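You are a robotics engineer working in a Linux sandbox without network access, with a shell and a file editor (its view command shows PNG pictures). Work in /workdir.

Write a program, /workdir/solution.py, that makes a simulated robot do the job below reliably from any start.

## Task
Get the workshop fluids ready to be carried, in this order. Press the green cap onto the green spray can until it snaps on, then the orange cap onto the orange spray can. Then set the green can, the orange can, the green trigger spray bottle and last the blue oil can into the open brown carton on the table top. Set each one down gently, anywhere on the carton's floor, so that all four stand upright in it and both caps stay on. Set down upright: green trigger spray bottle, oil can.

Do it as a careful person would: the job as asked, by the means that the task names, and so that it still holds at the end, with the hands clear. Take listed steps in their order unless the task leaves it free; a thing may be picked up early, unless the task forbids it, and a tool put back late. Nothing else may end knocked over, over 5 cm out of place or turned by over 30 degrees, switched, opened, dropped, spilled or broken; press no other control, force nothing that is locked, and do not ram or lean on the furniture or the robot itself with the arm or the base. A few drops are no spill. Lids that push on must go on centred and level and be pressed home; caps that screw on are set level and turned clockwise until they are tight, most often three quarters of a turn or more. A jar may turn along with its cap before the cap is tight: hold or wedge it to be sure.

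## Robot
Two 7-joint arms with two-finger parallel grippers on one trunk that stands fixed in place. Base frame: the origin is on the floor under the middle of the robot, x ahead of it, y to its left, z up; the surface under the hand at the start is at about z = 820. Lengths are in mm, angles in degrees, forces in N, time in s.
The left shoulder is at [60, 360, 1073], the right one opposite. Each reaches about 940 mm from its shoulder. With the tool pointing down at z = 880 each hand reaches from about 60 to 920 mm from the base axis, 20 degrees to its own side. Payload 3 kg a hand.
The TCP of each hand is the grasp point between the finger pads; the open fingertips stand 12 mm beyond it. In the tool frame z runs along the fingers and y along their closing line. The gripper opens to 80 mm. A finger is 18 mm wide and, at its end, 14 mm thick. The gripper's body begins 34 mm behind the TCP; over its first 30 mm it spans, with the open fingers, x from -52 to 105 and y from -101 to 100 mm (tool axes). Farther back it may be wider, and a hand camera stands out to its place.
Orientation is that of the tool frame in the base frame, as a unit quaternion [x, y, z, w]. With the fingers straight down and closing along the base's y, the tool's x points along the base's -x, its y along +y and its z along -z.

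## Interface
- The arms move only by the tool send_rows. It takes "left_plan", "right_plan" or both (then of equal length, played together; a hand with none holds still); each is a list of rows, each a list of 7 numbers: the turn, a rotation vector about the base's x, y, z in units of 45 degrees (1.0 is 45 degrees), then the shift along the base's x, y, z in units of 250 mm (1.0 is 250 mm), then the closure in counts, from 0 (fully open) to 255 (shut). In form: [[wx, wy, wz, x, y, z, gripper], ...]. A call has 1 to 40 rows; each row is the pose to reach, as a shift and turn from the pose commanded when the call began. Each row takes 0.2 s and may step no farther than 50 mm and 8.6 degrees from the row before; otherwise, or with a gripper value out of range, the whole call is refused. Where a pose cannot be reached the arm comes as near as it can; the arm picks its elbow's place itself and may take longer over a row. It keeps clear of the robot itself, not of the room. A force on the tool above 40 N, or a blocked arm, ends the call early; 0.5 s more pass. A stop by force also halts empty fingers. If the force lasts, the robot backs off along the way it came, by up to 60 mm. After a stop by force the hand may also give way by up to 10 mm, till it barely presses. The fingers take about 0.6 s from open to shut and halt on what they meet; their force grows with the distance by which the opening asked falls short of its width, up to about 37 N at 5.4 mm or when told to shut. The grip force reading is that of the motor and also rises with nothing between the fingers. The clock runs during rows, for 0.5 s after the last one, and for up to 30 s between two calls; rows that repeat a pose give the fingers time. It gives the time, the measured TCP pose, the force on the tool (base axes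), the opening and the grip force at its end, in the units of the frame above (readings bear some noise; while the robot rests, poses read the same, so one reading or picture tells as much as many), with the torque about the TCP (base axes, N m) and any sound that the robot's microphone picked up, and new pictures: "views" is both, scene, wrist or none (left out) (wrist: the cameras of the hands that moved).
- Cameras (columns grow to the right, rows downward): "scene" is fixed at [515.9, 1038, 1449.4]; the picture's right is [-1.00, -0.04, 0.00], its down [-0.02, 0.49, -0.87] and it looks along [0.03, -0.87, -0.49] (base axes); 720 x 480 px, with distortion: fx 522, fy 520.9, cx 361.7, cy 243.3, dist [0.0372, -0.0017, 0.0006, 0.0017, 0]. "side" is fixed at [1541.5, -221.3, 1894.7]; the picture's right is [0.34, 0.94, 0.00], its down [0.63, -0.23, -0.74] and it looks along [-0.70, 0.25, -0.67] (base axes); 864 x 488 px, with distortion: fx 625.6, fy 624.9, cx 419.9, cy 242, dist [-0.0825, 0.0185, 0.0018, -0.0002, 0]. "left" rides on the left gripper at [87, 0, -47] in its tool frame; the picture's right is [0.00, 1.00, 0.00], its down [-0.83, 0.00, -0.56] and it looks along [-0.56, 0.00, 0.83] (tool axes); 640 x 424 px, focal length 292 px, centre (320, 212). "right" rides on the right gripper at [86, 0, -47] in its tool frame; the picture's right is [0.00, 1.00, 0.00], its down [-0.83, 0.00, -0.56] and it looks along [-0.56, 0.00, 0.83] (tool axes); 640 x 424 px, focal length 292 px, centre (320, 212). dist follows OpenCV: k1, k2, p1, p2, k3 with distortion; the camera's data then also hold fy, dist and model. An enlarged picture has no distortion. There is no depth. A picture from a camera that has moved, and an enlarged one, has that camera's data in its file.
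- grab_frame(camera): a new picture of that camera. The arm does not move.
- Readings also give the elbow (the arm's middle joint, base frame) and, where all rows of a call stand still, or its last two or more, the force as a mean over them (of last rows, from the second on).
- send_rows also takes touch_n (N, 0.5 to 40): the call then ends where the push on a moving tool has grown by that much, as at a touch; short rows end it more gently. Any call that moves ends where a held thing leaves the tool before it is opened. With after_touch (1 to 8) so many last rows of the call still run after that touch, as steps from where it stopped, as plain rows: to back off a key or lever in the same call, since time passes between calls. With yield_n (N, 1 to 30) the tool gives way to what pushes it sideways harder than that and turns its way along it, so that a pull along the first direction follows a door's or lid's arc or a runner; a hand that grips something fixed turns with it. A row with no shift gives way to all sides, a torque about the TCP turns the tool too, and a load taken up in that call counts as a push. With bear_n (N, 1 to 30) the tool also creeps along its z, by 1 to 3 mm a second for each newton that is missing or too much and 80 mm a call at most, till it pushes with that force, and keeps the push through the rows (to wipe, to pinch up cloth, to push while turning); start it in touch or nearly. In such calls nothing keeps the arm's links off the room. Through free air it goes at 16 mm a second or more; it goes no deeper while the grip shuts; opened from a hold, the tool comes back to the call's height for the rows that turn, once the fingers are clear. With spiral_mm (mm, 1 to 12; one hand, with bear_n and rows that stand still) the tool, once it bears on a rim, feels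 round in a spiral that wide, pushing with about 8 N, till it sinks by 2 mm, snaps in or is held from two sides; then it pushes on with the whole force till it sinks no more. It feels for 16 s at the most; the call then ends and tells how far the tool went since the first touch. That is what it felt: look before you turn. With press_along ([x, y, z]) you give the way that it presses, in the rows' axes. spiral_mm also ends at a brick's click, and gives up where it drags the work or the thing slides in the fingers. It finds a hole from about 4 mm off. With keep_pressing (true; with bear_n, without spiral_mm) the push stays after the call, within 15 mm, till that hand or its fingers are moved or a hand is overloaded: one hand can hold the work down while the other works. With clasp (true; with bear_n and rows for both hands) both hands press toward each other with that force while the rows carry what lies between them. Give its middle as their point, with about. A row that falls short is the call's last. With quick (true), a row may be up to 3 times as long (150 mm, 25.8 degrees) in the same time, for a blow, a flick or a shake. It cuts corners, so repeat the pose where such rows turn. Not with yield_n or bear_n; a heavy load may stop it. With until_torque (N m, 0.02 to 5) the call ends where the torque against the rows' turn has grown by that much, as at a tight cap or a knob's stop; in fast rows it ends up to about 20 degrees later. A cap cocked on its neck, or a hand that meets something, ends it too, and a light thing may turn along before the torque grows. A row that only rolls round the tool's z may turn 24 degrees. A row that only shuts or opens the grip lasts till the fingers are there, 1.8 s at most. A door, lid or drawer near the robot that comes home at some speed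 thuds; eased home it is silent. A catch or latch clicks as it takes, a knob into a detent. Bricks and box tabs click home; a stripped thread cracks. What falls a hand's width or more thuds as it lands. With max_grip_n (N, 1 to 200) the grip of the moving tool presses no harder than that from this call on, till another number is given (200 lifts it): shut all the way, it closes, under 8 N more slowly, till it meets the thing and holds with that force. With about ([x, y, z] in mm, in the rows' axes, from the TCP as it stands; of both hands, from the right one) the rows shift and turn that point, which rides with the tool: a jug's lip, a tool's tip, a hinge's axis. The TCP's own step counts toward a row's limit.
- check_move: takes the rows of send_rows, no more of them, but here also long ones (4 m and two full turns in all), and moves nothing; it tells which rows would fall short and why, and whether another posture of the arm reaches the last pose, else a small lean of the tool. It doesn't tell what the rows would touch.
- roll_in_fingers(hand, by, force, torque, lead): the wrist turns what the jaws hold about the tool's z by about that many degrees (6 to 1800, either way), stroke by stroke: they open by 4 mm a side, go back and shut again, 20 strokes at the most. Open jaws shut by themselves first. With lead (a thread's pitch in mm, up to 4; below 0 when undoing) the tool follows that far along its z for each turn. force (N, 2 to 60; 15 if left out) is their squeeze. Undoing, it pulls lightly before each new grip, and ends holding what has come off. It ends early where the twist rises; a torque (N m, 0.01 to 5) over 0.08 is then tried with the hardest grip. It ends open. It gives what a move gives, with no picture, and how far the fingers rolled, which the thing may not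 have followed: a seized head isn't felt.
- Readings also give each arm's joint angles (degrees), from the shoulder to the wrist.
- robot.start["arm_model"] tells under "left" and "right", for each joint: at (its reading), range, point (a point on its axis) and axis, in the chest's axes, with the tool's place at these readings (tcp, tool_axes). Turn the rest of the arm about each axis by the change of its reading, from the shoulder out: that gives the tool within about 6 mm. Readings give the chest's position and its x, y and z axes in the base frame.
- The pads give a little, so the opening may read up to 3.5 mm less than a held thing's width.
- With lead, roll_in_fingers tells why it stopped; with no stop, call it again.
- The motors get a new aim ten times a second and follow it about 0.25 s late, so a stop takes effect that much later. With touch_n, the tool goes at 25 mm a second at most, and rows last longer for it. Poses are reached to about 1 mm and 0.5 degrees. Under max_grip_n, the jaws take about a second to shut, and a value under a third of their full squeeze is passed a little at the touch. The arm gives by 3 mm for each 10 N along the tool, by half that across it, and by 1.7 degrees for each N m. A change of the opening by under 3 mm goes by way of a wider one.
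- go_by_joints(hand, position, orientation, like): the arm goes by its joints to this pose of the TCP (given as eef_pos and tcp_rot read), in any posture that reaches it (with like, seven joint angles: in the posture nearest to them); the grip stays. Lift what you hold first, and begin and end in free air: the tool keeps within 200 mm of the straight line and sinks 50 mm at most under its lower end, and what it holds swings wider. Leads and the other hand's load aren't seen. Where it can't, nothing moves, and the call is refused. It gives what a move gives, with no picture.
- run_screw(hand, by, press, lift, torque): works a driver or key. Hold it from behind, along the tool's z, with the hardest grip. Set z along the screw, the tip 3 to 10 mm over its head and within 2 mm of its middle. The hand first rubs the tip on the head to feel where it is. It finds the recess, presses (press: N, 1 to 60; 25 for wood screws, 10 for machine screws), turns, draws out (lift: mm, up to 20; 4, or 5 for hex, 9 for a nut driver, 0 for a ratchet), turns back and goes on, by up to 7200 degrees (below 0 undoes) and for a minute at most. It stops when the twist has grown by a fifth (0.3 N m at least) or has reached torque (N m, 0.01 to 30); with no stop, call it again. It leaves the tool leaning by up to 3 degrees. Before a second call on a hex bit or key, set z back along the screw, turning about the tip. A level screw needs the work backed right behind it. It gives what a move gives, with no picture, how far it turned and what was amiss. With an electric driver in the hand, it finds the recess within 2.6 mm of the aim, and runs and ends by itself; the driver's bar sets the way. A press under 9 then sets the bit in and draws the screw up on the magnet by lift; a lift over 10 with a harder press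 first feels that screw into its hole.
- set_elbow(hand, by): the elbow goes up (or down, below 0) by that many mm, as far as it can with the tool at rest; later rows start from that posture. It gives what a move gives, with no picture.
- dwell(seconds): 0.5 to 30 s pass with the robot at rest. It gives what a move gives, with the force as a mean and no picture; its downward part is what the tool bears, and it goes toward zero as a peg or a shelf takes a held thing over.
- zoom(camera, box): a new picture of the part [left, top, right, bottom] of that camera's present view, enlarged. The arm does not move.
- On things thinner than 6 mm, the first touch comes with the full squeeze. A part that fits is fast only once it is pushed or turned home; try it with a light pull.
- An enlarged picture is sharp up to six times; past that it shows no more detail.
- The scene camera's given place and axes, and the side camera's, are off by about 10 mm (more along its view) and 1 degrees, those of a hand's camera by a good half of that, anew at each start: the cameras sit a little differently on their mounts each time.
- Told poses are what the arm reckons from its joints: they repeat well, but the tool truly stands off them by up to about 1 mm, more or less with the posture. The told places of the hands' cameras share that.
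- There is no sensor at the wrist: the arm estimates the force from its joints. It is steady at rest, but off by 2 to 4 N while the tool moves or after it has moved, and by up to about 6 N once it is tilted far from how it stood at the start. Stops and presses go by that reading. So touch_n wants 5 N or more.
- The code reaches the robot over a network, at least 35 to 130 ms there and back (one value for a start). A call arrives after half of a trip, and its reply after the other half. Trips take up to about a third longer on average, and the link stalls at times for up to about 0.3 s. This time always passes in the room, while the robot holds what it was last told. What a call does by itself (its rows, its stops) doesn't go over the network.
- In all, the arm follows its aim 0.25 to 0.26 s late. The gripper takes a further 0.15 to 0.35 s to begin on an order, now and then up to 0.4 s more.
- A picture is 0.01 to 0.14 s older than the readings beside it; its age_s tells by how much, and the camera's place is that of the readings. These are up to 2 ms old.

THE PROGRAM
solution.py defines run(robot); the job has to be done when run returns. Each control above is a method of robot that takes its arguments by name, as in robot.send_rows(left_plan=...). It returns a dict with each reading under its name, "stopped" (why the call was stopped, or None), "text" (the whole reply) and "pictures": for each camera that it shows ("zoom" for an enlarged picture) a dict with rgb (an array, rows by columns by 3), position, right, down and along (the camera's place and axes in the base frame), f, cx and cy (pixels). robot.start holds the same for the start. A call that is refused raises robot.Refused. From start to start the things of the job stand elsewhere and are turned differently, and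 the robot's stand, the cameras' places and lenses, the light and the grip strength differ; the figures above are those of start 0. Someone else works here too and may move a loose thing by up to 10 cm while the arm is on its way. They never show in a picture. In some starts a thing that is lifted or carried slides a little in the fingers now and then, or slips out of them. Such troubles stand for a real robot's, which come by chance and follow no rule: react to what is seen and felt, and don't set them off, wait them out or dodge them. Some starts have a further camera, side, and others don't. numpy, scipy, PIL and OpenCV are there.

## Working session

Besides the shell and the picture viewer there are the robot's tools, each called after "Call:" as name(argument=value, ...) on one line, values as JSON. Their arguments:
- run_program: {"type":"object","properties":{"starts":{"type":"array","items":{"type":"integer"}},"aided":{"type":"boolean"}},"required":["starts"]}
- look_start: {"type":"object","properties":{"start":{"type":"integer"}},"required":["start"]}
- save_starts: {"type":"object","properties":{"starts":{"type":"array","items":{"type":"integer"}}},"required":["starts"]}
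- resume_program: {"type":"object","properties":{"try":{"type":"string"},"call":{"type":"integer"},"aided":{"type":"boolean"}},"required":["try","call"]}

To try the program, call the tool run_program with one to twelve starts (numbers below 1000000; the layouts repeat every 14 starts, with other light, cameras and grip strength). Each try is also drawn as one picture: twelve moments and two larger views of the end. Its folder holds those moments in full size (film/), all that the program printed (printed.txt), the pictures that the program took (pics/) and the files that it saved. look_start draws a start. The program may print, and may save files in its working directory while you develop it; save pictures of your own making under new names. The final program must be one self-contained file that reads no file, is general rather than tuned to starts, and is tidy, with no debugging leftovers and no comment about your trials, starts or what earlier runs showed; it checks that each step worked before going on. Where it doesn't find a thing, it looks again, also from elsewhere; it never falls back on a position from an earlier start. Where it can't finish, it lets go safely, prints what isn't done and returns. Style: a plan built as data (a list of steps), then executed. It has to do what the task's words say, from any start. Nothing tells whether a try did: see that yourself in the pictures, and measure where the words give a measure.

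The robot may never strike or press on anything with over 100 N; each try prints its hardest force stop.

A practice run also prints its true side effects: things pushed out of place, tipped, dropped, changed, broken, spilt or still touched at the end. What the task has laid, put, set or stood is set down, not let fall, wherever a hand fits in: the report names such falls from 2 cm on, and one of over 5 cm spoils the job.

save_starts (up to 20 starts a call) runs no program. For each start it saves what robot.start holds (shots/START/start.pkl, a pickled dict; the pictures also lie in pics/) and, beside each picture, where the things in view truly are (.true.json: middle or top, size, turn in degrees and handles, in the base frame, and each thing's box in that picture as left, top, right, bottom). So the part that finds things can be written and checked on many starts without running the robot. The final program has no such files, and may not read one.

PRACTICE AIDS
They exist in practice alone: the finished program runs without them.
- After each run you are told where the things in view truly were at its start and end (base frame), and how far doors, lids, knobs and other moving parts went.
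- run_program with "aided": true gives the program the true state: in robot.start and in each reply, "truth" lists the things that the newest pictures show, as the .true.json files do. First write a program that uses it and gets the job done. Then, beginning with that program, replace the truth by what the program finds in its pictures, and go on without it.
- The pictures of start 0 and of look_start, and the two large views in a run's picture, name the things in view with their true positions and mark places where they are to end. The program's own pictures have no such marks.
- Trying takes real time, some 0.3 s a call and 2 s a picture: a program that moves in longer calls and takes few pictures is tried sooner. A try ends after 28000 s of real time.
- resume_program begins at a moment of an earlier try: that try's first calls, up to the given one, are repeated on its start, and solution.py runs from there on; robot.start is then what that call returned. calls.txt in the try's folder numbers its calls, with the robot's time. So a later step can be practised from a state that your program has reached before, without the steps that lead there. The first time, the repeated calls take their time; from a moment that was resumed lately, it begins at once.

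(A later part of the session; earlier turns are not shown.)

Call:
run_program(starts=[18,19,20,21,22,23,24,25,26,27], aided=true)

```text
start 18: the program ran to its end; ended at 255 s after 167 calls; force stops 0; side effects: none; picture: runs/009_start18/film.png
truly, at the start (base frame, mm): chain lube can middle [834.0, -351.0, 901.0], turned -30.0 degrees; brake cleaner can middle [639.0, 378.0, 901.0], turned -176.0 degrees; empty brake carton middle [757.0, 34.0, 865.0], turned -87.0 degrees; spray bottle middle [532.0, 152.0, 932.0], turned 177.0 degrees; oil can middle [513.0, -77.0, 913.0], turned -122.0 degrees; spray bottle trigger middle [562.0, 151.0, 1000.0], turned to -0.0 degrees (shut 0.0, open 20.0); lid middle [570.0, -250.0, 843.0], turned -90.0 degrees; lid middle [560.0, 250.0, 843.0], turned -90.0 degrees
truly, at the end (base frame, mm): chain lube can middle [812.0, -71.0, 904.0], turned -27.0 degrees; brake cleaner can middle [713.0, -76.0, 904.0], turned -158.0 degrees; empty brake carton middle [757.0, 34.0, 865.0], turned -87.0 degrees; spray bottle middle [722.0, 31.0, 935.0], turned 138.0 degrees; oil can middle [795.0, 85.0, 916.0], turned 88.0 degrees
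truly, parts that move: spray bottle trigger turns from 0 (shut) to 20 (open) degrees: -0 at the start, -0 to -0 on the way, -0 at the end; sliding jaw slides from 0 (shut) to 125 (open) mm: 0 at the start, 0 to 0 on the way, 0 at the end; red rebound knob turns from 0 (shut) to 180 (open) degrees: 0 at the start, 0 to 0 on the way, 0 at the end
STOP 68.9 left [565.6, 247.9, 858.1, -89.9, 15.5] F[0.3, 0.9, 1.5] w79.9 stopped in row 20 (left hand): the arm was blocked (forea
bumped 68.9 left [565.6, 247.9, 858.1, -89.9, 15.5] F[0.3, 0.9, 1.5] w79.9 stopped in row 20 (left hand): the arm was blocked (forearm on something outside); the commanded pose is now the measured one ['the left forearm leant on something, up to 43 N', 'hardest press of base, trunk or arm so far: 42 N', 'stops so far: 1']
STOP 79.9 left [565.8, 247.6, 857.9, -89.8, 15.8] F[0.2, 1.7, -0.4] w79.9 stopped in row 20 (left hand): the arm was blocked (fore
bumped 79.9 left [565.8, 247.6, 857.9, -89.8, 15.8] F[0.2, 1.7, -0.4] w79.9 stopped in row 20 (left hand): the arm was blocked (forearm on something outside); the commanded pose is now the measured one ['the left forearm leant on something, up to 45 N', 'hardest press of base, trunk or arm so far: 45 N', 'stops so far: 2']
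STOP 90.9 left [564.9, 246.3, 858.0, -89.6, 15.6] F[-1.4, 1.5, 0.5] w79.9 stopped in row 20 (left hand): the arm was blocked (fore
bumped 90.9 left [564.9, 246.3, 858.0, -89.6, 15.6] F[-1.4, 1.5, 0.5] w79.9 stopped in row 20 (left hand): the arm was blocked (forearm on something outside); the commanded pose is now the measured one ['the left forearm leant on something, up to 45 N', 'hardest press of base, trunk or arm so far: 45 N', 'stops so far: 3']
MOVED 104.4 spray bottle [532.0, 148.0, 933.0] 179.0 -> [532.0, 152.0, 932.0] 179.0 tilt 0 hands [560.1, 249.7, 877.2] [430.1, -499.6, 1219.7]

start 19: the program ran to its end; ended at 246 s after 168 calls; force stops 0; side effects: none; picture: runs/009_start19/film.png
truly, at the start (base frame, mm): chain lube can middle [743.0, -397.0, 901.0], turned -109.0 degrees; brake cleaner can middle [667.0, 369.0, 901.0], turned 95.0 degrees; empty brake carton middle [809.0, 0.0, 865.0], turned -90.0 degrees; spray bottle middle [461.0, 231.0, 932.0], turned -133.0 degrees; oil can middle [598.0, 34.0, 913.0], turned 55.0 degrees; spray bottle trigger middle [482.0, 253.0, 1000.0], turned to -0.0 degrees (shut 0.0, open 20.0); lid middle [619.0, 250.0, 843.0], turned -90.0 degrees; lid middle [629.0, -250.0, 843.0], turned -90.0 degrees; thru axle middle [860.0, 383.0, 864.0], turned -41.0 degrees; red rebound knob middle [837.0, 460.0, 839.0], turned to 0.0 degrees (shut 0.0, open 180.0)
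truly, at the end (base frame, mm): chain lube can middle [858.0, -110.0, 904.0], turned -139.0 degrees; brake cleaner can middle [760.0, -109.0, 904.0], turned 126.0 degrees; empty brake carton middle [809.0, 0.0, 865.0], turned -90.0 degrees; spray bottle middle [840.0, -1.0, 935.0], turned 150.0 degrees; oil can middle [815.0, 90.0, 916.0], turned 155.0 degrees
truly, parts that move: spray bottle trigger turns from 0 (shut) to 20 (open) degrees: -0 at the start, -0 to -0 on the way, -0 at the end; red rebound knob turns from 0 (shut) to 180 (open) degrees: 0 at the start, 0 to 0 on the way, 0 at the end; sliding jaw slides from 0 (shut) to 125 (open) mm: 0 at the start, 0 to 0 on the way, 0 at the end
STOP 173.5 left [678.6, 172.0, 1214.1, -163.8, -29.8] F[-0.6, 0.1, -1.3] w0.0 stopped in row 10 (left hand): the held thing left t
LOST spray bottle e held thing left the too from [455. 224. 820.] now [606.0, 197.0, 932.0] 0
oil can lean 30.0 w 16.8 slid 7.6 tilt 1
oil can touch True 5.6

start 20: the program ran to its end; ended at 221 s after 151 calls; force stops 0; side effects: none; picture: runs/009_start20/film.png
truly, at the start (base frame, mm): chain lube can middle [673.0, -381.0, 901.0], turned 89.0 degrees; brake cleaner can middle [519.0, 395.0, 901.0], turned 4.0 degrees; empty brake carton middle [590.0, 9.0, 865.0], turned -90.0 degrees; spray bottle middle [333.0, 101.0, 932.0], turned -73.0 degrees; oil can middle [321.0, -85.0, 913.0], turned 159.0 degrees; spray bottle trigger middle [324.0, 130.0, 1000.0], turned to -0.0 degrees (shut 0.0, open 20.0); lid middle [410.0, -241.0, 843.0], turned -90.0 degrees; lid middle [400.0, 259.0, 843.0], turned -90.0 degrees; thru axle middle [710.0, 283.0, 864.0], turned -41.0 degrees; red rebound knob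 middle [687.0, 360.0, 839.0], turned to 0.0 degrees (shut 0.0, open 180.0)
truly, at the end (base frame, mm): chain lube can middle [541.0, 119.0, 904.0], turned 134.0 degrees; brake cleaner can middle [641.0, 90.0, 904.0], turned -26.0 degrees; empty brake carton middle [590.0, 9.0, 865.0], turned -90.0 degrees; spray bottle middle [561.0, 10.0, 935.0], turned -15.0 degrees; oil can middle [587.0, -79.0, 916.0], turned -29.0 degrees; folded tyre middle [648.0, 548.0, 857.0], turned -91.0 degrees
truly, parts that move: spray bottle trigger turns from 0 (shut) to 20 (open) degrees: -0 at the start, -0 to -0 on the way, -0 at the end; red rebound knob turns from 0 (shut) to 180 (open) degrees: 0 at the start, 0 to 0 on the way, 0 at the end; sliding jaw slides from 0 (shut) to 125 (open) mm: -0 at the start, -0 to -0 on the way, -0 at the end

start 21: the program ran to its end; ended at 222 s after 149 calls; force stops 0; side effects: none; picture: runs/009_start21/film.png
truly, at the start (base frame, mm): chain lube can middle [782.0, -325.0, 901.0], turned -70.0 degrees; brake cleaner can middle [715.0, 305.0, 901.0], turned -95.0 degrees; empty brake carton middle [771.0, 48.0, 865.0], turned -96.0 degrees; spray bottle middle [600.0, 196.0, 932.0], turned 77.0 degrees; oil can middle [526.0, 24.0, 913.0], turned -48.0 degrees; spray bottle trigger middle [593.0, 166.0, 1000.0], turned to -0.0 degrees (shut 0.0, open 20.0); lid middle [600.0, 309.0, 843.0], turned -90.0 degrees; lid middle [610.0, -191.0, 843.0], turned -90.0 degrees
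truly, at the end (base frame, mm): chain lube can middle [812.0, -11.0, 904.0], turned -90.0 degrees; brake cleaner can middle [832.0, 153.0, 904.0], turned -115.0 degrees; empty brake carton middle [771.0, 48.0, 865.0], turned -96.0 degrees; spray bottle middle [722.0, 121.0, 935.0], turned 84.0 degrees; oil can middle [738.0, -5.0, 916.0], turned -126.0 degrees
truly, parts that move: spray bottle trigger turns from 0 (shut) to 20 (open) degrees: -0 at the start, -0 to -0 on the way, -0 at the end; sliding jaw slides from 0 (shut) to 125 (open) mm: 0 at the start, 0 to 0 on the way, 0 at the end; red rebound knob turns from 0 (shut) to 180 (open) degrees: 0 at the start, 0 to 0 on the way, 0 at the end

start 22: the program ran to its end; ended at 216 s after 149 calls; force stops 0; side effects: none; picture: runs/009_start22/film.png
truly, at the start (base frame, mm): chain lube can middle [628.0, -323.0, 901.0], turned -148.0 degrees; brake cleaner can middle [539.0, 222.0, 901.0], turned -178.0 degrees; empty brake carton middle [616.0, -1.0, 865.0], turned -101.0 degrees; spray bottle middle [393.0, 107.0, 932.0], turned 136.0 degrees; oil can middle [394.0, -61.0, 913.0], turned 96.0 degrees; spray bottle trigger middle [415.0, 86.0, 1000.0], turned to -0.0 degrees (shut 0.0, open 20.0); lid middle [460.0, -245.0, 843.0], turned -90.0 degrees; lid middle [450.0, 255.0, 843.0], turned -90.0 degrees
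truly, at the end (base frame, mm): chain lube can middle [615.0, -1.0, 904.0], turned -114.0 degrees; brake cleaner can middle [588.0, 115.0, 904.0], turned 155.0 degrees; empty brake carton middle [616.0, -1.0, 865.0], turned -101.0 degrees; spray bottle middle [685.0, 79.0, 935.0], turned 94.0 degrees; oil can middle [597.0, -88.0, 916.0], turned -41.0 degrees
truly, parts that move: spray bottle trigger turns from 0 (shut) to 20 (open) degrees: -0 at the start, -0 to -0 on the way, -0 at the end; red rebound knob turns from 0 (shut) to 180 (open) degrees: 0 at the start, 0 to 0 on the way, 0 at the end; sliding jaw slides from 0 (shut) to 125 (open) mm: 0 at the start, 0 to 0 on the way, 0 at the end

start 23: the program ran to its end; ended at 222 s after 150 calls; force stops 0; side effects: none; picture: runs/009_start23/film.png
truly, at the start (base frame, mm): chain lube can middle [823.0, -388.0, 901.0], turned 94.0 degrees; brake cleaner can middle [698.0, 429.0, 901.0], turned -83.0 degrees; empty brake carton middle [792.0, 40.0, 865.0], turned -88.0 degrees; spray bottle middle [524.0, 166.0, 932.0], turned -18.0 degrees; oil can middle [578.0, -20.0, 913.0], turned 89.0 degrees; spray bottle trigger middle [495.0, 176.0, 1000.0], turned to -0.0 degrees (shut 0.0, open 20.0); lid middle [610.0, -165.0, 843.0], turned -90.0 degrees; lid middle [600.0, 335.0, 843.0], turned -90.0 degrees
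truly, at the end (base frame, mm): chain lube can middle [844.0, -70.0, 904.0], turned 155.0 degrees; brake cleaner can middle [746.0, -70.0, 904.0], turned -50.0 degrees; empty brake carton middle [792.0, 40.0, 865.0], turned -88.0 degrees; spray bottle middle [761.0, 38.0, 935.0], turned -178.0 degrees; oil can middle [841.0, 92.0, 916.0], turned 107.0 degrees
truly, parts that move: spray bottle trigger turns from 0 (shut) to 20 (open) degrees: -0 at the start, -0 to -0 on the way, -0 at the end; sliding jaw slides from 0 (shut) to 125 (open) mm: -0 at the start, -0 to -0 on the way, -0 at the end; red rebound knob turns from 0 (shut) to 180 (open) degrees: 0 at the start, 0 to 0 on the way, 0 at the end

start 24: the program ran to its end; ended at 219 s after 149 calls; force stops 0; side effects: none; picture: runs/009_start24/film.png
truly, at the start (base frame, mm): chain lube can middle [659.0, -475.0, 901.0], turned 149.0 degrees; brake cleaner can middle [543.0, 415.0, 901.0], turned 65.0 degrees; empty brake carton middle [639.0, 5.0, 865.0], turned 87.0 degrees; spray bottle middle [388.0, 122.0, 932.0], turned 180.0 degrees; oil can middle [363.0, -52.0, 913.0], turned -9.0 degrees; spray bottle trigger middle [419.0, 122.0, 1000.0], turned to -0.0 degrees (shut 0.0, open 20.0); lid middle [469.0, -250.0, 843.0], turned -90.0 degrees; thru axle middle [710.0, 383.0, 864.0], turned -41.0 degrees; lid middle [459.0, 250.0, 843.0], turned -90.0 degrees; red rebound knob middle [687.0, 461.0, 839.0], turned to 0.0 degrees (shut 0.0, open 180.0)
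truly, at the end (base frame, mm): chain lube can middle [639.0, 7.0, 904.0], turned -168.0 degrees; brake cleaner can middle [595.0, 117.0, 904.0], turned 31.0 degrees; empty brake carton middle [639.0, 5.0, 865.0], turned 87.0 degrees; spray bottle middle [694.0, 92.0, 935.0], turned 102.0 degrees; oil can middle [631.0, -82.0, 916.0], turned -33.0 degrees; folded tyre middle [648.0, 648.0, 857.0], turned -91.0 degrees
truly, parts that move: spray bottle trigger turns from 0 (shut) to 20 (open) degrees: -0 at the start, -0 to -0 on the way, -0 at the end; red rebound knob turns from 0 (shut) to 180 (open) degrees: 0 at the start, 0 to 0 on the way, 0 at the end; sliding jaw slides from 0 (shut) to 125 (open) mm: 0 at the start, 0 to 0 on the way, 0 at the end

start 25: the program ran to its end; ended at 18 s after 17 calls; force stops 0; side effects: none; picture: runs/009_start25/film.png
truly, at the start (base frame, mm): chain lube can middle [412.0, -426.0, 901.0], turned 161.0 degrees; brake cleaner can middle [798.0, 169.0, 901.0], turned -41.0 degrees; empty brake carton middle [614.0, -143.0, 865.0], turned 45.0 degrees; spray bottle middle [510.0, 142.0, 932.0], turned 0.0 degrees; oil can middle [399.0, -56.0, 913.0], turned -38.0 degrees; spray bottle trigger middle [479.0, 142.0, 1000.0], turned to -0.0 degrees (shut 0.0, open 20.0); parts brush middle [580.0, -495.0, 837.0], turned -125.0 degrees; lid middle [696.0, 201.0, 843.0], turned -135.0 degrees; slide gauge middle [696.0, -309.0, 826.0], turned -135.0 degrees; sponge middle [743.0, -502.0, 836.0]; sliding jaw middle [752.0, -278.0, 828.0], slid to 0.0 (shut 0.0, open 125.0)
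truly, at the end (base frame, mm): chain lube can middle [412.0, -426.0, 901.0], turned 161.0 degrees; brake cleaner can middle [798.0, 169.0, 901.0], turned -41.0 degrees; empty brake carton middle [614.0, -143.0, 865.0], turned 45.0 degrees; spray bottle middle [510.0, 142.0, 932.0], turned 0.0 degrees; oil can middle [399.0, -56.0, 913.0], turned -38.0 degrees; spray bottle trigger middle [479.0, 142.0, 1000.0], turned to -0.0 degrees (shut 0.0, open 20.0); lid middle [696.0, 201.0, 843.0], turned -135.0 degrees; slide gauge middle [696.0, -309.0, 826.0], turned -135.0 degrees; sliding jaw middle [752.0, -278.0, 828.0], slid to 0.0 (shut 0.0, open 125.0)
truly, parts that move: spray bottle trigger turns from 0 (shut) to 20 (open) degrees: -0 at the start, -0 to -0 on the way, -0 at the end; sliding jaw slides from 0 (shut) to 125 (open) mm: 0 at the start, 0 to 0 on the way, 0 at the end
FAIL KeyError('green cap')

start 26: the program ran to its end; ended at 233 s after 150 calls; force stops 0; side effects: none; picture: runs/009_start26/film.png
truly, at the start (base frame, mm): chain lube can middle [872.0, -519.0, 901.0], turned 25.0 degrees; brake cleaner can middle [674.0, 278.0, 901.0], turned -69.0 degrees; empty brake carton middle [790.0, -129.0, 865.0], turned -90.0 degrees; spray bottle middle [618.0, -40.0, 932.0], turned 179.0 degrees; oil can middle [611.0, -208.0, 913.0], turned -99.0 degrees; spray bottle trigger middle [649.0, -41.0, 1000.0], turned to -0.0 degrees (shut 0.0, open 20.0); lid middle [610.0, -379.0, 843.0], turned -90.0 degrees; lid middle [600.0, 121.0, 843.0], turned -90.0 degrees
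truly, at the end (base frame, mm): chain lube can middle [838.0, -19.0, 904.0], turned 70.0 degrees; brake cleaner can middle [738.0, -21.0, 904.0], turned -54.0 degrees; empty brake carton middle [790.0, -129.0, 865.0], turned -90.0 degrees; spray bottle middle [761.0, -129.0, 935.0], turned -180.0 degrees; oil can middle [841.0, -179.0, 916.0], turned -105.0 degrees
truly, parts that move: spray bottle trigger turns from 0 (shut) to 20 (open) degrees: -0 at the start, -0 to -0 on the way, -0 at the end; red rebound knob turns from 0 (shut) to 180 (open) degrees: 0 at the start, 0 to 0 on the way, 0 at the end; sliding jaw slides from 0 (shut) to 125 (open) mm: 0 at the start, 0 to 0 on the way, 0 at the end

start 27: the program ran to its end; ended at 233 s after 153 calls; force stops 0; side effects: none; picture: runs/009_start27/film.png
truly, at the start (base frame, mm): chain lube can middle [827.0, -302.0, 901.0], turned -38.0 degrees; brake cleaner can middle [635.0, 447.0, 901.0], turned 164.0 degrees; empty brake carton middle [786.0, -47.0, 865.0], turned -79.0 degrees; spray bottle middle [683.0, 323.0, 932.0], turned -103.0 degrees; oil can middle [523.0, 95.0, 913.0], turned 6.0 degrees; spray bottle trigger middle [690.0, 353.0, 1000.0], turned to -0.0 degrees (shut 0.0, open 20.0); lid middle [600.0, 282.0, 843.0], turned -90.0 degrees; lid middle [610.0, -218.0, 843.0], turned -90.0 degrees
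truly, at the end (base frame, mm): chain lube can middle [839.0, -63.0, 904.0], turned 18.0 degrees; brake cleaner can middle [812.0, 69.0, 904.0], turned 160.0 degrees; empty brake carton middle [786.0, -47.0, 865.0], turned -79.0 degrees; spray bottle middle [717.0, 31.0, 935.0], turned 86.0 degrees; oil can middle [760.0, -102.0, 916.0], turned -94.0 degrees
truly, parts that move: spray bottle trigger turns from 0 (shut) to 20 (open) degrees: -0 at the start, -0 to -0 on the way, -0 at the end; sliding jaw slides from 0 (shut) to 125 (open) mm: 0 at the start, 0 to 0 on the way, 0 at the end; red rebound knob turns from 0 (shut) to 180 (open) degrees: 0 at the start, 0 to 0 on the way, 0 at the end
```

```bash
cd /workdir; ls; ls parts dev runs; wc -l parts/* dev/*.py; cat parts/p1_shapes.py parts/p2_things.py
```

```text
dev
parts
pics
runs
shots
solution.py
start0
dev:
aided_job.py
base.py
cal0.py
e1.py
e2.py
e3.py
e4.py
e5.py
e6.py
lib.py
m1.png
m2.png
meas.py
meas2.py
mont.py
showlog.py
tk.py
tp.py
truth.py

parts:
p1_shapes.py
p2_things.py
p3_arm.py
p4_plan.py
p7_motion.py

runs:
002_start3
003_start3
004_start3
005_start0
005_start2
006_start0
006_start3
007_start6
008_start14
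008_start15
008_start16
008_start17
009_start18
009_start19
009_start20
009_start21
009_start22
009_start23
009_start24
009_start25
009_start26
009_start27
  121 parts/p1_shapes.py
  141 parts/p2_things.py
   75 parts/p3_arm.py
  207 parts/p4_plan.py
   86 parts/p7_motion.py
  119 dev/aided_job.py
   33 dev/base.py
   83 dev/cal0.py
   27 dev/e1.py
   28 dev/e2.py
   37 dev/e3.py
   37 dev/e4.py
   42 dev/e5.py
   13 dev/e6.py
   17 dev/lib.py
   33 dev/meas.py
   10 dev/meas2.py
   17 dev/mont.py
   10 dev/showlog.py
   12 dev/tk.py
   45 dev/tp.py
   17 dev/truth.py
 1210 total
"""Caps two spray cans and packs them, a spray bottle and an oil can into a carton.

The hand cameras survey the bench and calibrate themselves on it. Every thing is found by
fitting a small 3D model to the pictures, and is looked at again just before it is touched.
Lengths are in mm, angles in degrees. A tool pose is (x, y, z, yaw, lean): with yaw and lean 0
the fingers point straight down and close along y; a lean swings them toward the yaw's heading.
"""
import itertools
from collections import namedtuple
from dataclasses import dataclass, field, replace

import cv2
import numpy as np
from scipy.optimize import least_squares
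from scipy.spatial.transform import Rotation

TABLE = 820.0
UP = np.array([0.0, 0.0, 1.0])
SIDES = {"left": 1, "right": -1}


class Trouble(Exception):
    """A step did not work out."""


# ---------------------------------------------------------------- geometry

def about_z(angle):
    a = np.radians(angle)
    c, s, o = np.cos(a), np.sin(a), np.zeros_like(a)
    return np.stack([c, -s, o, s, c, o, o, o, o + 1], -1).reshape(np.shape(a) + (3, 3))


def about_y(angle):
    a = np.radians(angle)
    c, s, o = np.cos(a), np.sin(a), np.zeros_like(a)
    return np.stack([c, o, s, o, o + 1, o, -s, o, c], -1).reshape(np.shape(a) + (3, 3))


def tool_axes(pose):
    pose = np.asarray(pose, float)
    return about_z(pose[..., 3]) @ about_y(180 - pose[..., 4])


def wrap(angle):
    return (angle + 180) % 360 - 180


def unit(v):
    return v / np.maximum(np.linalg.norm(v, axis=-1, keepdims=True), 1e-9)


def dot(a, b):
    return (a * b).sum(-1)


def raised(pose, by):
    return np.asarray(pose, float) + [0, 0, by, 0, 0]


def sampled(waypoints, mm, degrees):
    """Poses along straight legs, no farther apart than the given steps."""
    poses = [np.asarray(waypoints[0], float)]
    for a, b in zip(waypoints, waypoints[1:]):
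        d = np.subtract(b, a)
        count = int(np.ceil(max(np.linalg.norm(d[:3]) / mm, np.linalg.norm(d[3:]) / degrees, 1)))
        poses += [a + d * k / count for k in range(1, count + 1)]
    return np.array(poses)


def solid(x, y, z, corner=0.0):
    """A box given by three ranges, with its upright edges rounded."""
    ranges = np.array([x, y, z], float)
    return np.r_[ranges.mean(1), (ranges[:, 1] - ranges[:, 0]) / 2, corner]


def drum(radius, bottom, top):
    return solid((-radius, radius), (-radius, radius), (bottom, top), radius)


def solid_distance(solids, points):
    """Signed distance from points to the nearest of the solids."""
    best = np.inf
    for cx, cy, cz, a, b, c, corner in np.float32(solids):
        x = np.abs(points[..., 0] - cx) - a + corner
        y = np.abs(points[..., 1] - cy) - b + corner
        z = np.abs(points[..., 2] - cz) - c
        flat = np.hypot(np.maximum(x, 0), np.maximum(y, 0)) + np.minimum(np.maximum(x, y), 0) - corner
        best = np.minimum(best, np.hypot(np.maximum(flat, 0), np.maximum(z, 0))
                          + np.minimum(np.maximum(flat, z), 0))
    return best


def solid_points(solids):
    """Points that fill the solids out to their surfaces."""
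    points = []
    for box in solids:
        centre, half, corner = box[:3], box[3:6], box[6]
        axes = [np.linspace(-h, h, int(2 * h / step) + 2) for h, step in zip(half, (11, 11, 22))]
        grid = np.stack(np.meshgrid(*axes), -1).reshape(-1, 3)
        core = np.clip(grid[:, :2], corner - half[:2], half[:2] - corner)
        out = grid[:, :2] - core
        grid[:, :2] = core + unit(out) * np.minimum(np.linalg.norm(out, axis=1, keepdims=True), corner)
        points.append(centre + grid)
    return np.concatenate(points)


def clearance(solids, places, axes, points, enough=40.0):
    """The gap, up to `enough`, between the points and the solids in each of several poses."""
    places, axes = np.float32(places).reshape(-1, 3), np.float32(axes).reshape(-1, 3, 3)
    points = np.float32(points)
    low = np.min([s[:3] - s[3:6] for s in solids], 0) - enough
    high = np.max([s[:3] + s[3:6] for s in solids], 0) + enough
    gaps = np.full(len(places), enough)
    for i, (place, turn) in enumerate(zip(places, axes)):
        local = (points - place) @ turn
        local = local[((local > low) & (local < high)).all(1)]
        if len(local):
            gaps[i] = min(enough, solid_distance(solids, local).min())
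    return gaps

# ---------------------------------------------------------------- the things

# A part is a convex piece of one colour. A grasp gives the TCP's height on the thing's axis, the
# tool's yaw against the thing's (None on a round thing) and the tool's lean.
Part = namedtuple("Part", "colour points")
Grasp = namedtuple("Grasp", "height yaw lean")
Kind = namedtuple("Kind", "parts solids cloud grasps width")

CAP_SEAT = 130.0
CARTON_HALF = np.array([160.0, 100.0])
CARTON_HEIGHT, CARTON_WALL = 90.0, 3.0


def lathe(colour, *rings):
    """A part from rings (height, radius) or (height, radius along x, radius along y)."""
    a = np.linspace(0, 2 * np.pi, 40, endpoint=False)
    return Part(colour, np.concatenate([
        np.stack([ring[1] * np.cos(a), ring[-1] * np.sin(a), np.full_like(a, ring[0])], 1) for ring in rings]))


def slab(colour, half_width, *outline):
    """A part from its side view, a list of (x, z)."""
    return Part(colour, np.array([(x, y, z) for x, z in outline for y in (-half_width, half_width)], float))


def strip(colour, half_width, half_thickness, *line):
    """A chain of parts along a line of (x, z)."""
    parts = []
    for a, b in itertools.pairwise(np.array(line, float)):
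        n = half_thickness * unit(b - a)[::-1] * [1, -1]
        parts.append(slab(colour, half_width, a + n, a - n, b + n, b - n))
    return parts


def tube(colour, *line):
    """A chain of parts along a line of (x, z, radius)."""
    ball = unit(np.array([p for p in itertools.product((-1, 0, 1), repeat=3) if any(p)], float))
    return [Part(colour, np.concatenate([[x, 0, z] + r * ball for x, z, r in pair]))
            for pair in itertools.pairwise(line)]


def kind(parts, solids, grasps=(), width=0):
    return Kind(parts, solids, solid_points(solids), grasps, width)


def cap_part(colour, foot):
    return lathe(colour, (foot, 33), (foot + 42, 33), (foot + 44.5, 32), (foot + 45.6, 29))


def cap_grasps(foot):
    return [Grasp(foot + height, None, side * lean)
            for height, lean in ((27, 0), (28, 15), (31, 28), (35, 40)) for side in ((1, -1) if lean else (1,))]


def cap_kind(colour):
    return kind([cap_part(colour, 0)], [drum(33, 0, 46)], cap_grasps(0), 66)


def can_kind(colour=None):
    body = lathe("label", (0, 32.6), (126, 32.6))
    if colour:
        return kind([body, lathe("metal", (126, 32.5), (130, 32)), cap_part(colour, CAP_SEAT)],
                    [drum(33, 0, 176)], cap_grasps(CAP_SEAT), 66)
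    dome = lathe("metal", (126, 32.5), (130, 31.5), (135, 29), (141, 25.5), (146, 20), (150, 16.5))
    return kind([body, dome, lathe("white", (151, 8), (160.5, 8), (161.5, 7))],
                [drum(33, 0, 140), drum(18, 0, 162)])


def bottle_kind():
    parts = [lathe("green", (0, 39, 24), (5, 41, 26), (19, 41, 26)), lathe("label", (19, 41, 26), (63, 41, 26)),
             lathe("green", (63, 41, 26), (76, 41, 26), (90, 37, 24), (100, 32, 22), (133, 14, 14)),
             lathe("green", (133, 13.5), (160, 13.5)), lathe("yellow", (160, 16.5), (181, 16.5)),
             lathe("yellow", (181, 11), (192, 11)),
             slab("white", 12, (-46, 224), (-11, 223), (-11, 192), (-46, 202)),
             slab("white", 12, (-11, 223), (22, 222), (31, 215), (39, 183), (33, 180), (-11, 192)),
             slab("yellow", 8, (-59, 222), (-46, 222), (-46, 206), (-59, 206)),
             *strip("yellow", 5, 4.5, (-36, 199), (-43, 172), (-41, 156))]
    grasps = [Grasp(206, yaw, side * lean) for yaw, side in ((0, -1), (180, 1)) for lean in (0, -12, 15, 30, 42)]
    return kind(parts, [solid((-42, 42), (-27, 27), (0, 115), 20), solid((-59, 40), (-15, 15), (0, 225))], grasps, 24)


def oil_can_kind():
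    parts = [lathe("blue", (0, 39), (68, 39), (97, 18)), lathe("brass", (97, 19.5), (110, 19.5), (115, 9)),
             lathe("brass", (115, 8.5), (131, 8.5)),
             *tube("brass", (-4, 133, 4.3), (-11, 147, 4.3), (-20, 159, 4.1), (-30, 168.5, 4), (-42, 176, 3.8),
                   (-56, 181, 3.6), (-78, 183.5, 3.2), (-100, 184, 2.7), (-121, 182, 2.2)),
             *strip("metal", 6.2, 0.8, (9, 128), (27, 132), (45, 128), (60, 121)),
             *strip("blue", 6, 1, (19, 107), (45, 104), (58, 99), (63, 85), (63, 35), (55, 25), (39, 18))]
    solids = [drum(39, 0, 85), drum(24, 0, 115), solid((-10, 65), (-8, 8), (0, 134)),
              solid((-45, 0), (-5, 5), (130, 180)), solid((-123, -40), (-5, 5), (170, 187))]
    grasps = [Grasp(131, yaw, side * lean) for yaw, side in ((0, -1), (180, 1)) for lean in (30, 38)]
    return kind(parts, solids, grasps, 17)


def carton_kind():
    (a, b), t, height = CARTON_HALF, CARTON_WALL, (0, CARTON_HEIGHT)
    walls = [solid((-a, a), (b - t, b), height), solid((-a, a), (-b, t - b), height),
             solid((a - t, a), (-b, b), height), solid((-a, t - a), (-b, b), height)]
    corners = np.array(list(itertools.product((-1, 1), repeat=3)))
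    return kind([Part("brown", wall[:3] + wall[3:6] * corners) for wall in walls], walls)


BARE_CAN = can_kind()
CAPPED = {"green can": can_kind("green"), "orange can": can_kind("orange")}
KINDS = {"carton": carton_kind(), "spray bottle": bottle_kind(), "oil can": oil_can_kind(),
         "green can": BARE_CAN, "orange can": BARE_CAN,
         "green cap": cap_kind("green"), "orange cap": cap_kind("orange")}


@dataclass
class Thing:
    """A thing with the middle of its foot at `place`."""
    name: str
    kind: Kind = field(repr=False)
    place: np.ndarray
    yaw: float = 0.0

    @property
    def axes(self):
        return about_z(self.yaw)

    def to_base(self, points):
        return self.place + points @ self.axes.T

    def to_local(self, points):
        return (points - self.place) @ self.axes

    def obstacle(self):
        """Points that fill the thing and the space under it, which a hand from above cannot enter."""
        points = (self.to_base(self.kind.cloud)[None] - np.arange(0, 200, 22)[:, None, None] * UP).reshape(-1, 3)
        points = points[points[:, 2] > TABLE]
        return points[np.unique(np.floor(points / (5, 5, 20)), axis=0, return_index=True)[1]]


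def obstacles(things):
    return np.concatenate([thing.obstacle() for thing in things] + [np.empty((0, 3))])


def in_carton(thing, carton):
    return bool((np.abs(carton.to_local(thing.place)[:2]) < CARTON_HALF - 15).all())
```

```bash
cd /workdir; cat parts/p3_arm.py parts/p4_plan.py
```

```text
# ---------------------------------------------------------------- the arms

def hand_solids(opening):
    """The fingers, the gripper's body, its camera and the wrist, in the tool frame."""
    half = opening / 2
    solids = [solid((-24, 24), (-102, 102), (-62, -34), 12), solid((-31, 31), (-103, 103), (-112, -62), 15),
              solid((-53, 110), (-19, 19), (-100, -43)), solid((-44, 44), (-104, 104), (-152, -108), 35),
              drum(48, -260, -150)]
    for side in (1, -1):
        solids.append(solid((-10, 10), sorted((side * half, side * (half + 16))), (-12, 12)))
        solids.append(solid((-11, 11), sorted((side * half, side * (half + 27))), (-34, -12)))
    return solids


class Kinematics:
    """Judges tool poses by the posture that one arm needs for them, with its elbow up."""

    def __init__(self, start, hand):
        model = start["arm_model"][hand]
        point, axis = np.array(model["point"]), np.array(model["axis"])
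        self.side = SIDES[hand]
        self.shoulder = start["chest position"] + point[1] @ np.array(start["chest axes"])
        self.upper = np.linalg.norm(point[3] - point[1])
        self.fore = np.linalg.norm(point[4] - point[3])
        self.skew = np.arccos(abs(dot(unit(point[4] - point[3]), axis[4])))
        self.offset = np.linalg.norm(np.cross(model["tcp"] - point[5], axis[6]))
        self.length = abs(dot(model["tcp"] - point[5], axis[6]))
        self.roll_range = model["range"][6]

    def heading(self, place):
        d = np.asarray(place)[..., :2] - self.shoulder[:2]
        return np.degrees(np.arctan2(d[..., 1], d[..., 0]))

    def posture(self, poses):
        """Balls that cover the wrist and forearm, the arm's stretch and the three wrist angles."""
        poses = np.asarray(poses, float)
        axes = tool_axes(poses)
        along = axes[..., 2]
        flange = poses[..., :3] - self.length * along
        forearm = unit((flange - self.shoulder) * [1, 1, 0])
        for _ in range(6):
            out = unit(forearm - dot(forearm, along)[..., None] * along)
            wrist = flange - self.offset * out
            span = wrist - self.shoulder
            stretch = np.linalg.norm(span, axis=-1)
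            ahead = unit(span * [1, 1, 0])
            cosine = (stretch ** 2 + self.fore ** 2 - self.upper ** 2) / (2 * stretch * self.fore)
            slope = (np.arcsin(span[..., 2] / stretch) - np.arccos(np.clip(cosine, -1, 1)))[..., None]
            elbow = wrist - self.fore * (ahead * np.cos(slope) + UP * np.sin(slope))
            forearm = ahead * np.cos(slope - self.skew) + UP * np.sin(slope - self.skew)
        bend = np.degrees(np.arccos(np.clip(dot(forearm, along), -1, 1)))
        hinge = unit(np.cross(forearm, along))
        twist = np.degrees(np.arccos(np.clip(dot(hinge, np.cross(UP, ahead)), -1, 1)))
        rough = poses[..., 3] - self.heading(poses)
        exact = np.degrees(np.arctan2(-dot(out, axes[..., 1]), -dot(out, axes[..., 0])))
        balls = np.stack([wrist + k * (elbow - wrist) + side * hinge for k in (0, 0.2, 0.4) for side in (38, -38)], -2)
        return balls, stretch, twist, bend, self.side * (rough + wrap(exact - rough))

    def strain(self, poses):
        """0 for a comfortable pose, growing toward the arm's limits and infinite beyond them."""
        _, stretch, twist, bend, roll = self.posture(poses)
        room = np.stack([(self.upper + self.fore - 5 - stretch) / 60, (stretch - 265) / 80,
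                         (bend - 14) / 25, (160 - bend) / 25, (110 - twist) / 50,
                         (roll - self.roll_range[0] - 10) / 30, (self.roll_range[1] - 10 - roll) / 30])
        return np.where((room > 0).all(0), (np.maximum(1 - room, 0) ** 2).sum(0), np.inf)

    def clearance(self, poses, opening, points):
        """The gap between the points and the hand, wrist and forearm in each pose."""
        poses = np.reshape(poses, (-1, 5))
        gaps = clearance(hand_solids(opening), poses[:, :3], tool_axes(poses), points)
        balls = self.posture(poses)[0]
        for i, j in np.argwhere(balls[..., 2] < np.max(points[:, 2], initial=0) + 100):
            gaps[i] = min(gaps[i], np.linalg.norm(points - balls[i, j], axis=1).min() - 64)
        return gaps

# ---------------------------------------------------------------- motion planning

Option = namedtuple("Option", "cost hand grasp pose")
Load = namedtuple("Load", "thing grasp")
Stage = namedtuple("Stage", "options cells height clashes")

OPEN = 80.0
HOVER = 85.0
CARRY = CARTON_HEIGHT + 28
LEAST_GAP = 6.0
WALL_GAP = 15.0
CLASH = 100.0
YAW_STEPS = np.arange(0, 360, 15)
HAND_CLOUD = solid_points(hand_solids(OPEN))


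def crowding(gap):
    """The cost of a gap: nothing when it is wide, infinite when it is too narrow."""
    return np.where(gap >= LEAST_GAP, 3 * (np.maximum(30 - gap, 0) / 24) ** 2, np.inf)


def load_frames(poses, grasp):
    """Where the foot of an upright thing in this grasp is, and how it is turned, at each tool pose."""
    poses = np.reshape(poses, (-1, 5))
    return poses[:, :3] - grasp.height * UP, about_z(poses[:, 3] - (grasp.yaw or 0))


def hand_points(pose):
    return pose[:3] + HAND_CLOUD @ tool_axes(pose).T


def standing_at(thing, option):
    """The thing as it stands when the tool is at this option's pose."""
    return replace(thing, place=option.pose[:3] - option.grasp.height * UP,
                   yaw=option.pose[3] - (option.grasp.yaw or 0))


class FloorPlan:
    """Maps over the carton's floor that give the distance to the nearest of some points."""
    CELL = 4.0
    HALF = CARTON_HALF + 70

    def __init__(self, carton):
        self.carton = carton
        self.shape = tuple(np.int32(2 * self.HALF / self.CELL) + 1)

    def cells(self, points):
        return np.int32(np.round((self.carton.to_local(points)[..., :2] + self.HALF) / self.CELL))

    def distances(self, points):
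        cells = self.cells(points)
        free = np.ones(self.shape, np.uint8)
        free[tuple(cells[((cells >= 0) & (cells < self.shape)).all(1)].T)] = 0
        return np.minimum(cv2.distanceTransform(free, cv2.DIST_L2, 5) * self.CELL, 99)


class Planner:
    """Chooses grasps, places in the carton and routes that the arms reach and that touch nothing."""

    def __init__(self, start):
        self.arms = {hand: Kinematics(start, hand) for hand in SIDES}

    def reachable(self, hand, targets, lean, lift):
        """The poses at these targets (x, y, z, yaw) that can be reached straight from above, with their costs."""
        arm = self.arms[hand]
        poses = np.array([(*target[:3], wrap(target[3]) + winding, lean)
                          for target in targets for winding in (-360, 0, 360)])
        costs = arm.strain(poses) + arm.strain(raised(poses, lift)) + abs(lean) / 60
        costs += np.abs(poses[:, 3] - arm.heading(poses)) / 500 + np.maximum(-arm.side * poses[:, 1], 0) / 300
        return poses[np.isfinite(costs)], costs[np.isfinite(costs)]

    def reaches(self, hand, grasp, thing, points, lift=CARRY, above=0.0):
        """Options for bringing the tool to a thing in this grasp, the best first."""
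        yaws = YAW_STEPS if grasp.yaw is None else [thing.yaw + grasp.yaw]
        place = thing.place + (above + grasp.height) * UP
        poses, costs = self.reachable(hand, [(*place, yaw) for yaw in yaws], grasp.lean, lift)
        if not len(poses) or hand_points(poses[0])[:, 2].min() < TABLE + 12:
            return []
        costs = costs + crowding(self.arms[hand].clearance(poses, OPEN, points))
        return [Option(costs[i], hand, grasp, poses[i]) for i in np.argsort(costs) if np.isfinite(costs[i])]

    def picks(self, thing, points):
        """The best option for each hand and grasp that can take the thing."""
        found = (self.reaches(hand, grasp, thing, points) for hand in SIDES for grasp in thing.kind.grasps)
        return [options[0] for options in found if options]

    def presses(self, hand, grasp, can, points):
        return self.reaches(hand, grasp, can, points, HOVER, CAP_SEAT)

    def cap_picks(self, cap, can, others):
        """Options for taking a cap so that the same hand can then press it on, the best first."""
        options, around_can = [], obstacles(others)
        for pick in self.picks(cap, obstacles(others + [can])):
            for press in self.presses(pick.hand, pick.grasp, can, around_can)[:1]:
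                options.append(pick._replace(cost=pick.cost + press.cost + abs(pick.grasp.lean) / 40))
        return sorted(options, key=lambda option: option.cost)

    def spots(self, thing, picks, carton, standing):
        """The best option for each place and turn in which the thing can be stood in the carton."""
        room = CARTON_HALF - CARTON_WALL
        cloud = thing.kind.cloud
        grid = np.array(list(itertools.product(np.linspace(0, 1, 9), np.linspace(0, 1, 3))))
        feet = {}
        for turn in YAW_STEPS:
            turned = (cloud @ about_z(turn if thing.kind.grasps[0].yaw is not None else 0).T)
            low = turned[turned[:, 2] < CARTON_HEIGHT + 10, :2]
            first, last = WALL_GAP - room - low.min(0), room - WALL_GAP - low.max(0)
            spots = first + grid * (last - first)
            feet[turn] = carton.to_base(np.c_[spots, np.full(len(spots), CARTON_WALL)])
        options = []
        for pick in picks:
            targets = [(*foot + pick.grasp.height * UP, carton.yaw + turn + (pick.grasp.yaw or 0))
                       for turn in YAW_STEPS for foot in feet[turn]]
            options += [Option(pick.cost + cost, pick.hand, pick.grasp, pose)
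                        for pose, cost in zip(*self.reachable(pick.hand, targets, pick.grasp.lean, CARRY))]

        contents, everything = obstacles(standing), obstacles(standing + [carton])
        best, squeeze = {}, {}
        for option in sorted(options, key=lambda option: option.cost):
            there = standing_at(thing, option)
            key = (*there.place.round(), 0 if option.grasp.yaw is None else round(there.yaw - carton.yaw) % 360)
            if key not in squeeze:
                overhang = (np.abs(carton.to_local(there.to_base(cloud))[:, :2]) - room).max()
                gap = clearance(thing.kind.solids, there.place, there.axes, contents)[0]
                squeeze[key] = float(crowding(gap - 2)) + max(overhang, 0) / 25
            cost, to_beat = option.cost + squeeze[key], best[key].cost if key in best else np.inf
            if cost < to_beat - 0.1:
                cost += crowding(self.arms[option.hand].clearance(option.pose, OPEN, everything)[0])
                if cost < to_beat:
                    best[key] = option._replace(cost=cost)
        return list(best.values())

    def layouts(self, things, picks, carton, standing):
        """Options for the first of these things that leave room for the later ones, the best first.

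        A later thing claims the room that it and the hand need at its spot and where it is taken from.
        A beam search chooses spots for all, so that the earlier things stand clear of those claims.
        """
        plan, stages = FloorPlan(carton), []
        for thing, its_picks in zip(things, picks):
            options = sorted(self.spots(thing, its_picks, carton, standing), key=lambda option: option.cost)
            if not options:
                if not stages:
                    return []
                continue
            placed = [standing_at(thing, option) for option in options]
            clashes = [np.empty((len(stage.options), len(options)), np.float32) for stage in stages]
            top = TABLE + 10 + max((stage.height for stage in stages), default=0)
            at_pick = {pick[1:3]: hand_points(pick.pose) for pick in its_picks}
            for i, (there, option) in enumerate(zip(placed, options) if stages else ()):
                points = np.concatenate([there.to_base(thing.kind.cloud), hand_points(option.pose),
                                         at_pick[option[1:3]]])
                distances = plan.distances(points[points[:, 2] < top])
                for stage, clash in zip(stages, clashes):
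                    clash[:, i] = np.minimum(crowding(distances[stage.cells].min(1) - 4), CLASH)
            for stage, clash in zip(stages, clashes):
                stage.clashes.append(clash)
            outline = cv2.convexHull(np.float32(thing.kind.cloud[:, :2]))[:, 0]
            outline = np.concatenate([np.c_[k * outline, np.zeros(len(outline))] for k in (1, 0.5)])
            cells = np.clip([plan.cells(there.to_base(outline)) for there in placed], 0, np.array(plan.shape) - 1)
            stages.append(Stage(options, (cells[..., 0], cells[..., 1]), thing.kind.cloud[:, 2].max(), []))

        beam = [(0.0, None, [np.float32([option.cost for option in stage.options]) for stage in stages])]
        for stage in stages:
            grown = []
            for total, first, (costs, *later) in beam:
                bounds = total + costs + sum((rest + clash).min(1) for rest, clash in zip(later, stage.clashes))
                for i in np.argsort(bounds)[:40 if first is None else 12]:
                    grown.append((bounds[i], total + costs[i], first or stage.options[i],
                                  [rest + clash[i] for rest, clash in zip(later, stage.clashes)]))
            beam = [branch[1:] for branch in sorted(grown, key=lambda branch: branch[0])[:300]]
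        return list({id(first): first for _, first, _ in beam}.values())

    def route(self, hand, start, goal, load, points):
        """Waypoints up from the start, across and down to the goal, or None if there is no free way."""
        arm = self.arms[hand]
        floor = TABLE + CARRY + (load.grasp.height if load else 20)

        def gaps(poses):
            gap = arm.clearance(poses, load.thing.kind.width if load else OPEN, points)
            if load:
                gap = np.minimum(gap, clearance(load.thing.kind.solids, *load_frames(poses, load.grasp), points))
            return gap

        across = np.cross(UP, unit((goal[:3] - start[:3]) * [1, 1, 0]))
        inward = unit((arm.shoulder - (start[:3] + goal[:3]) / 2) * [1, 1, 0])
        detours = [0 * across] + [k * across for k in (70, -70, 150, -150)] + [k * inward for k in (90, 200)]
        routes = []
        for up, down, detour, crest, pivot in itertools.product(
                (0, 45, 95, 145), (0, 45, 95, 145), detours, (0, 70, 145), (False, True)):
            first, last = raised(start, max(floor + up - start[2], 0)), raised(goal, max(floor + down - goal[2], 0))
            via = (first + last) / 2 + [*detour, 0, 0]
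            via[2] = max(via[2], floor + crest)
            middle = [np.r_[via[:3], first[3:]], np.r_[via[:3], last[3:]]] if pivot else [via]
            way = np.array([start, first, *middle, last, goal])
            length = np.linalg.norm(np.diff(way[:, :3], axis=0), axis=1).sum()
            routes.append((length + 0.5 * way[:, 2].max() + 0.3 * np.linalg.norm(detour) + 120 * pivot, way))
        routes = {way.round().tobytes(): way for _, way in sorted(routes, key=lambda route: route[0])}.values()
        for wanted in (24, 12, LEAST_GAP):
            for way in routes:
                poses = sampled(way[1:-1], 22, 9)
                moved = np.linalg.norm(poses - start, axis=1) > 25
                if np.isfinite(arm.strain(poses[moved])).all() and all(
                        gaps(poses[k::4]).min(initial=99) >= wanted for k in (2, 0, 1, 3)):
                    return list(way[1:])
        return None
```

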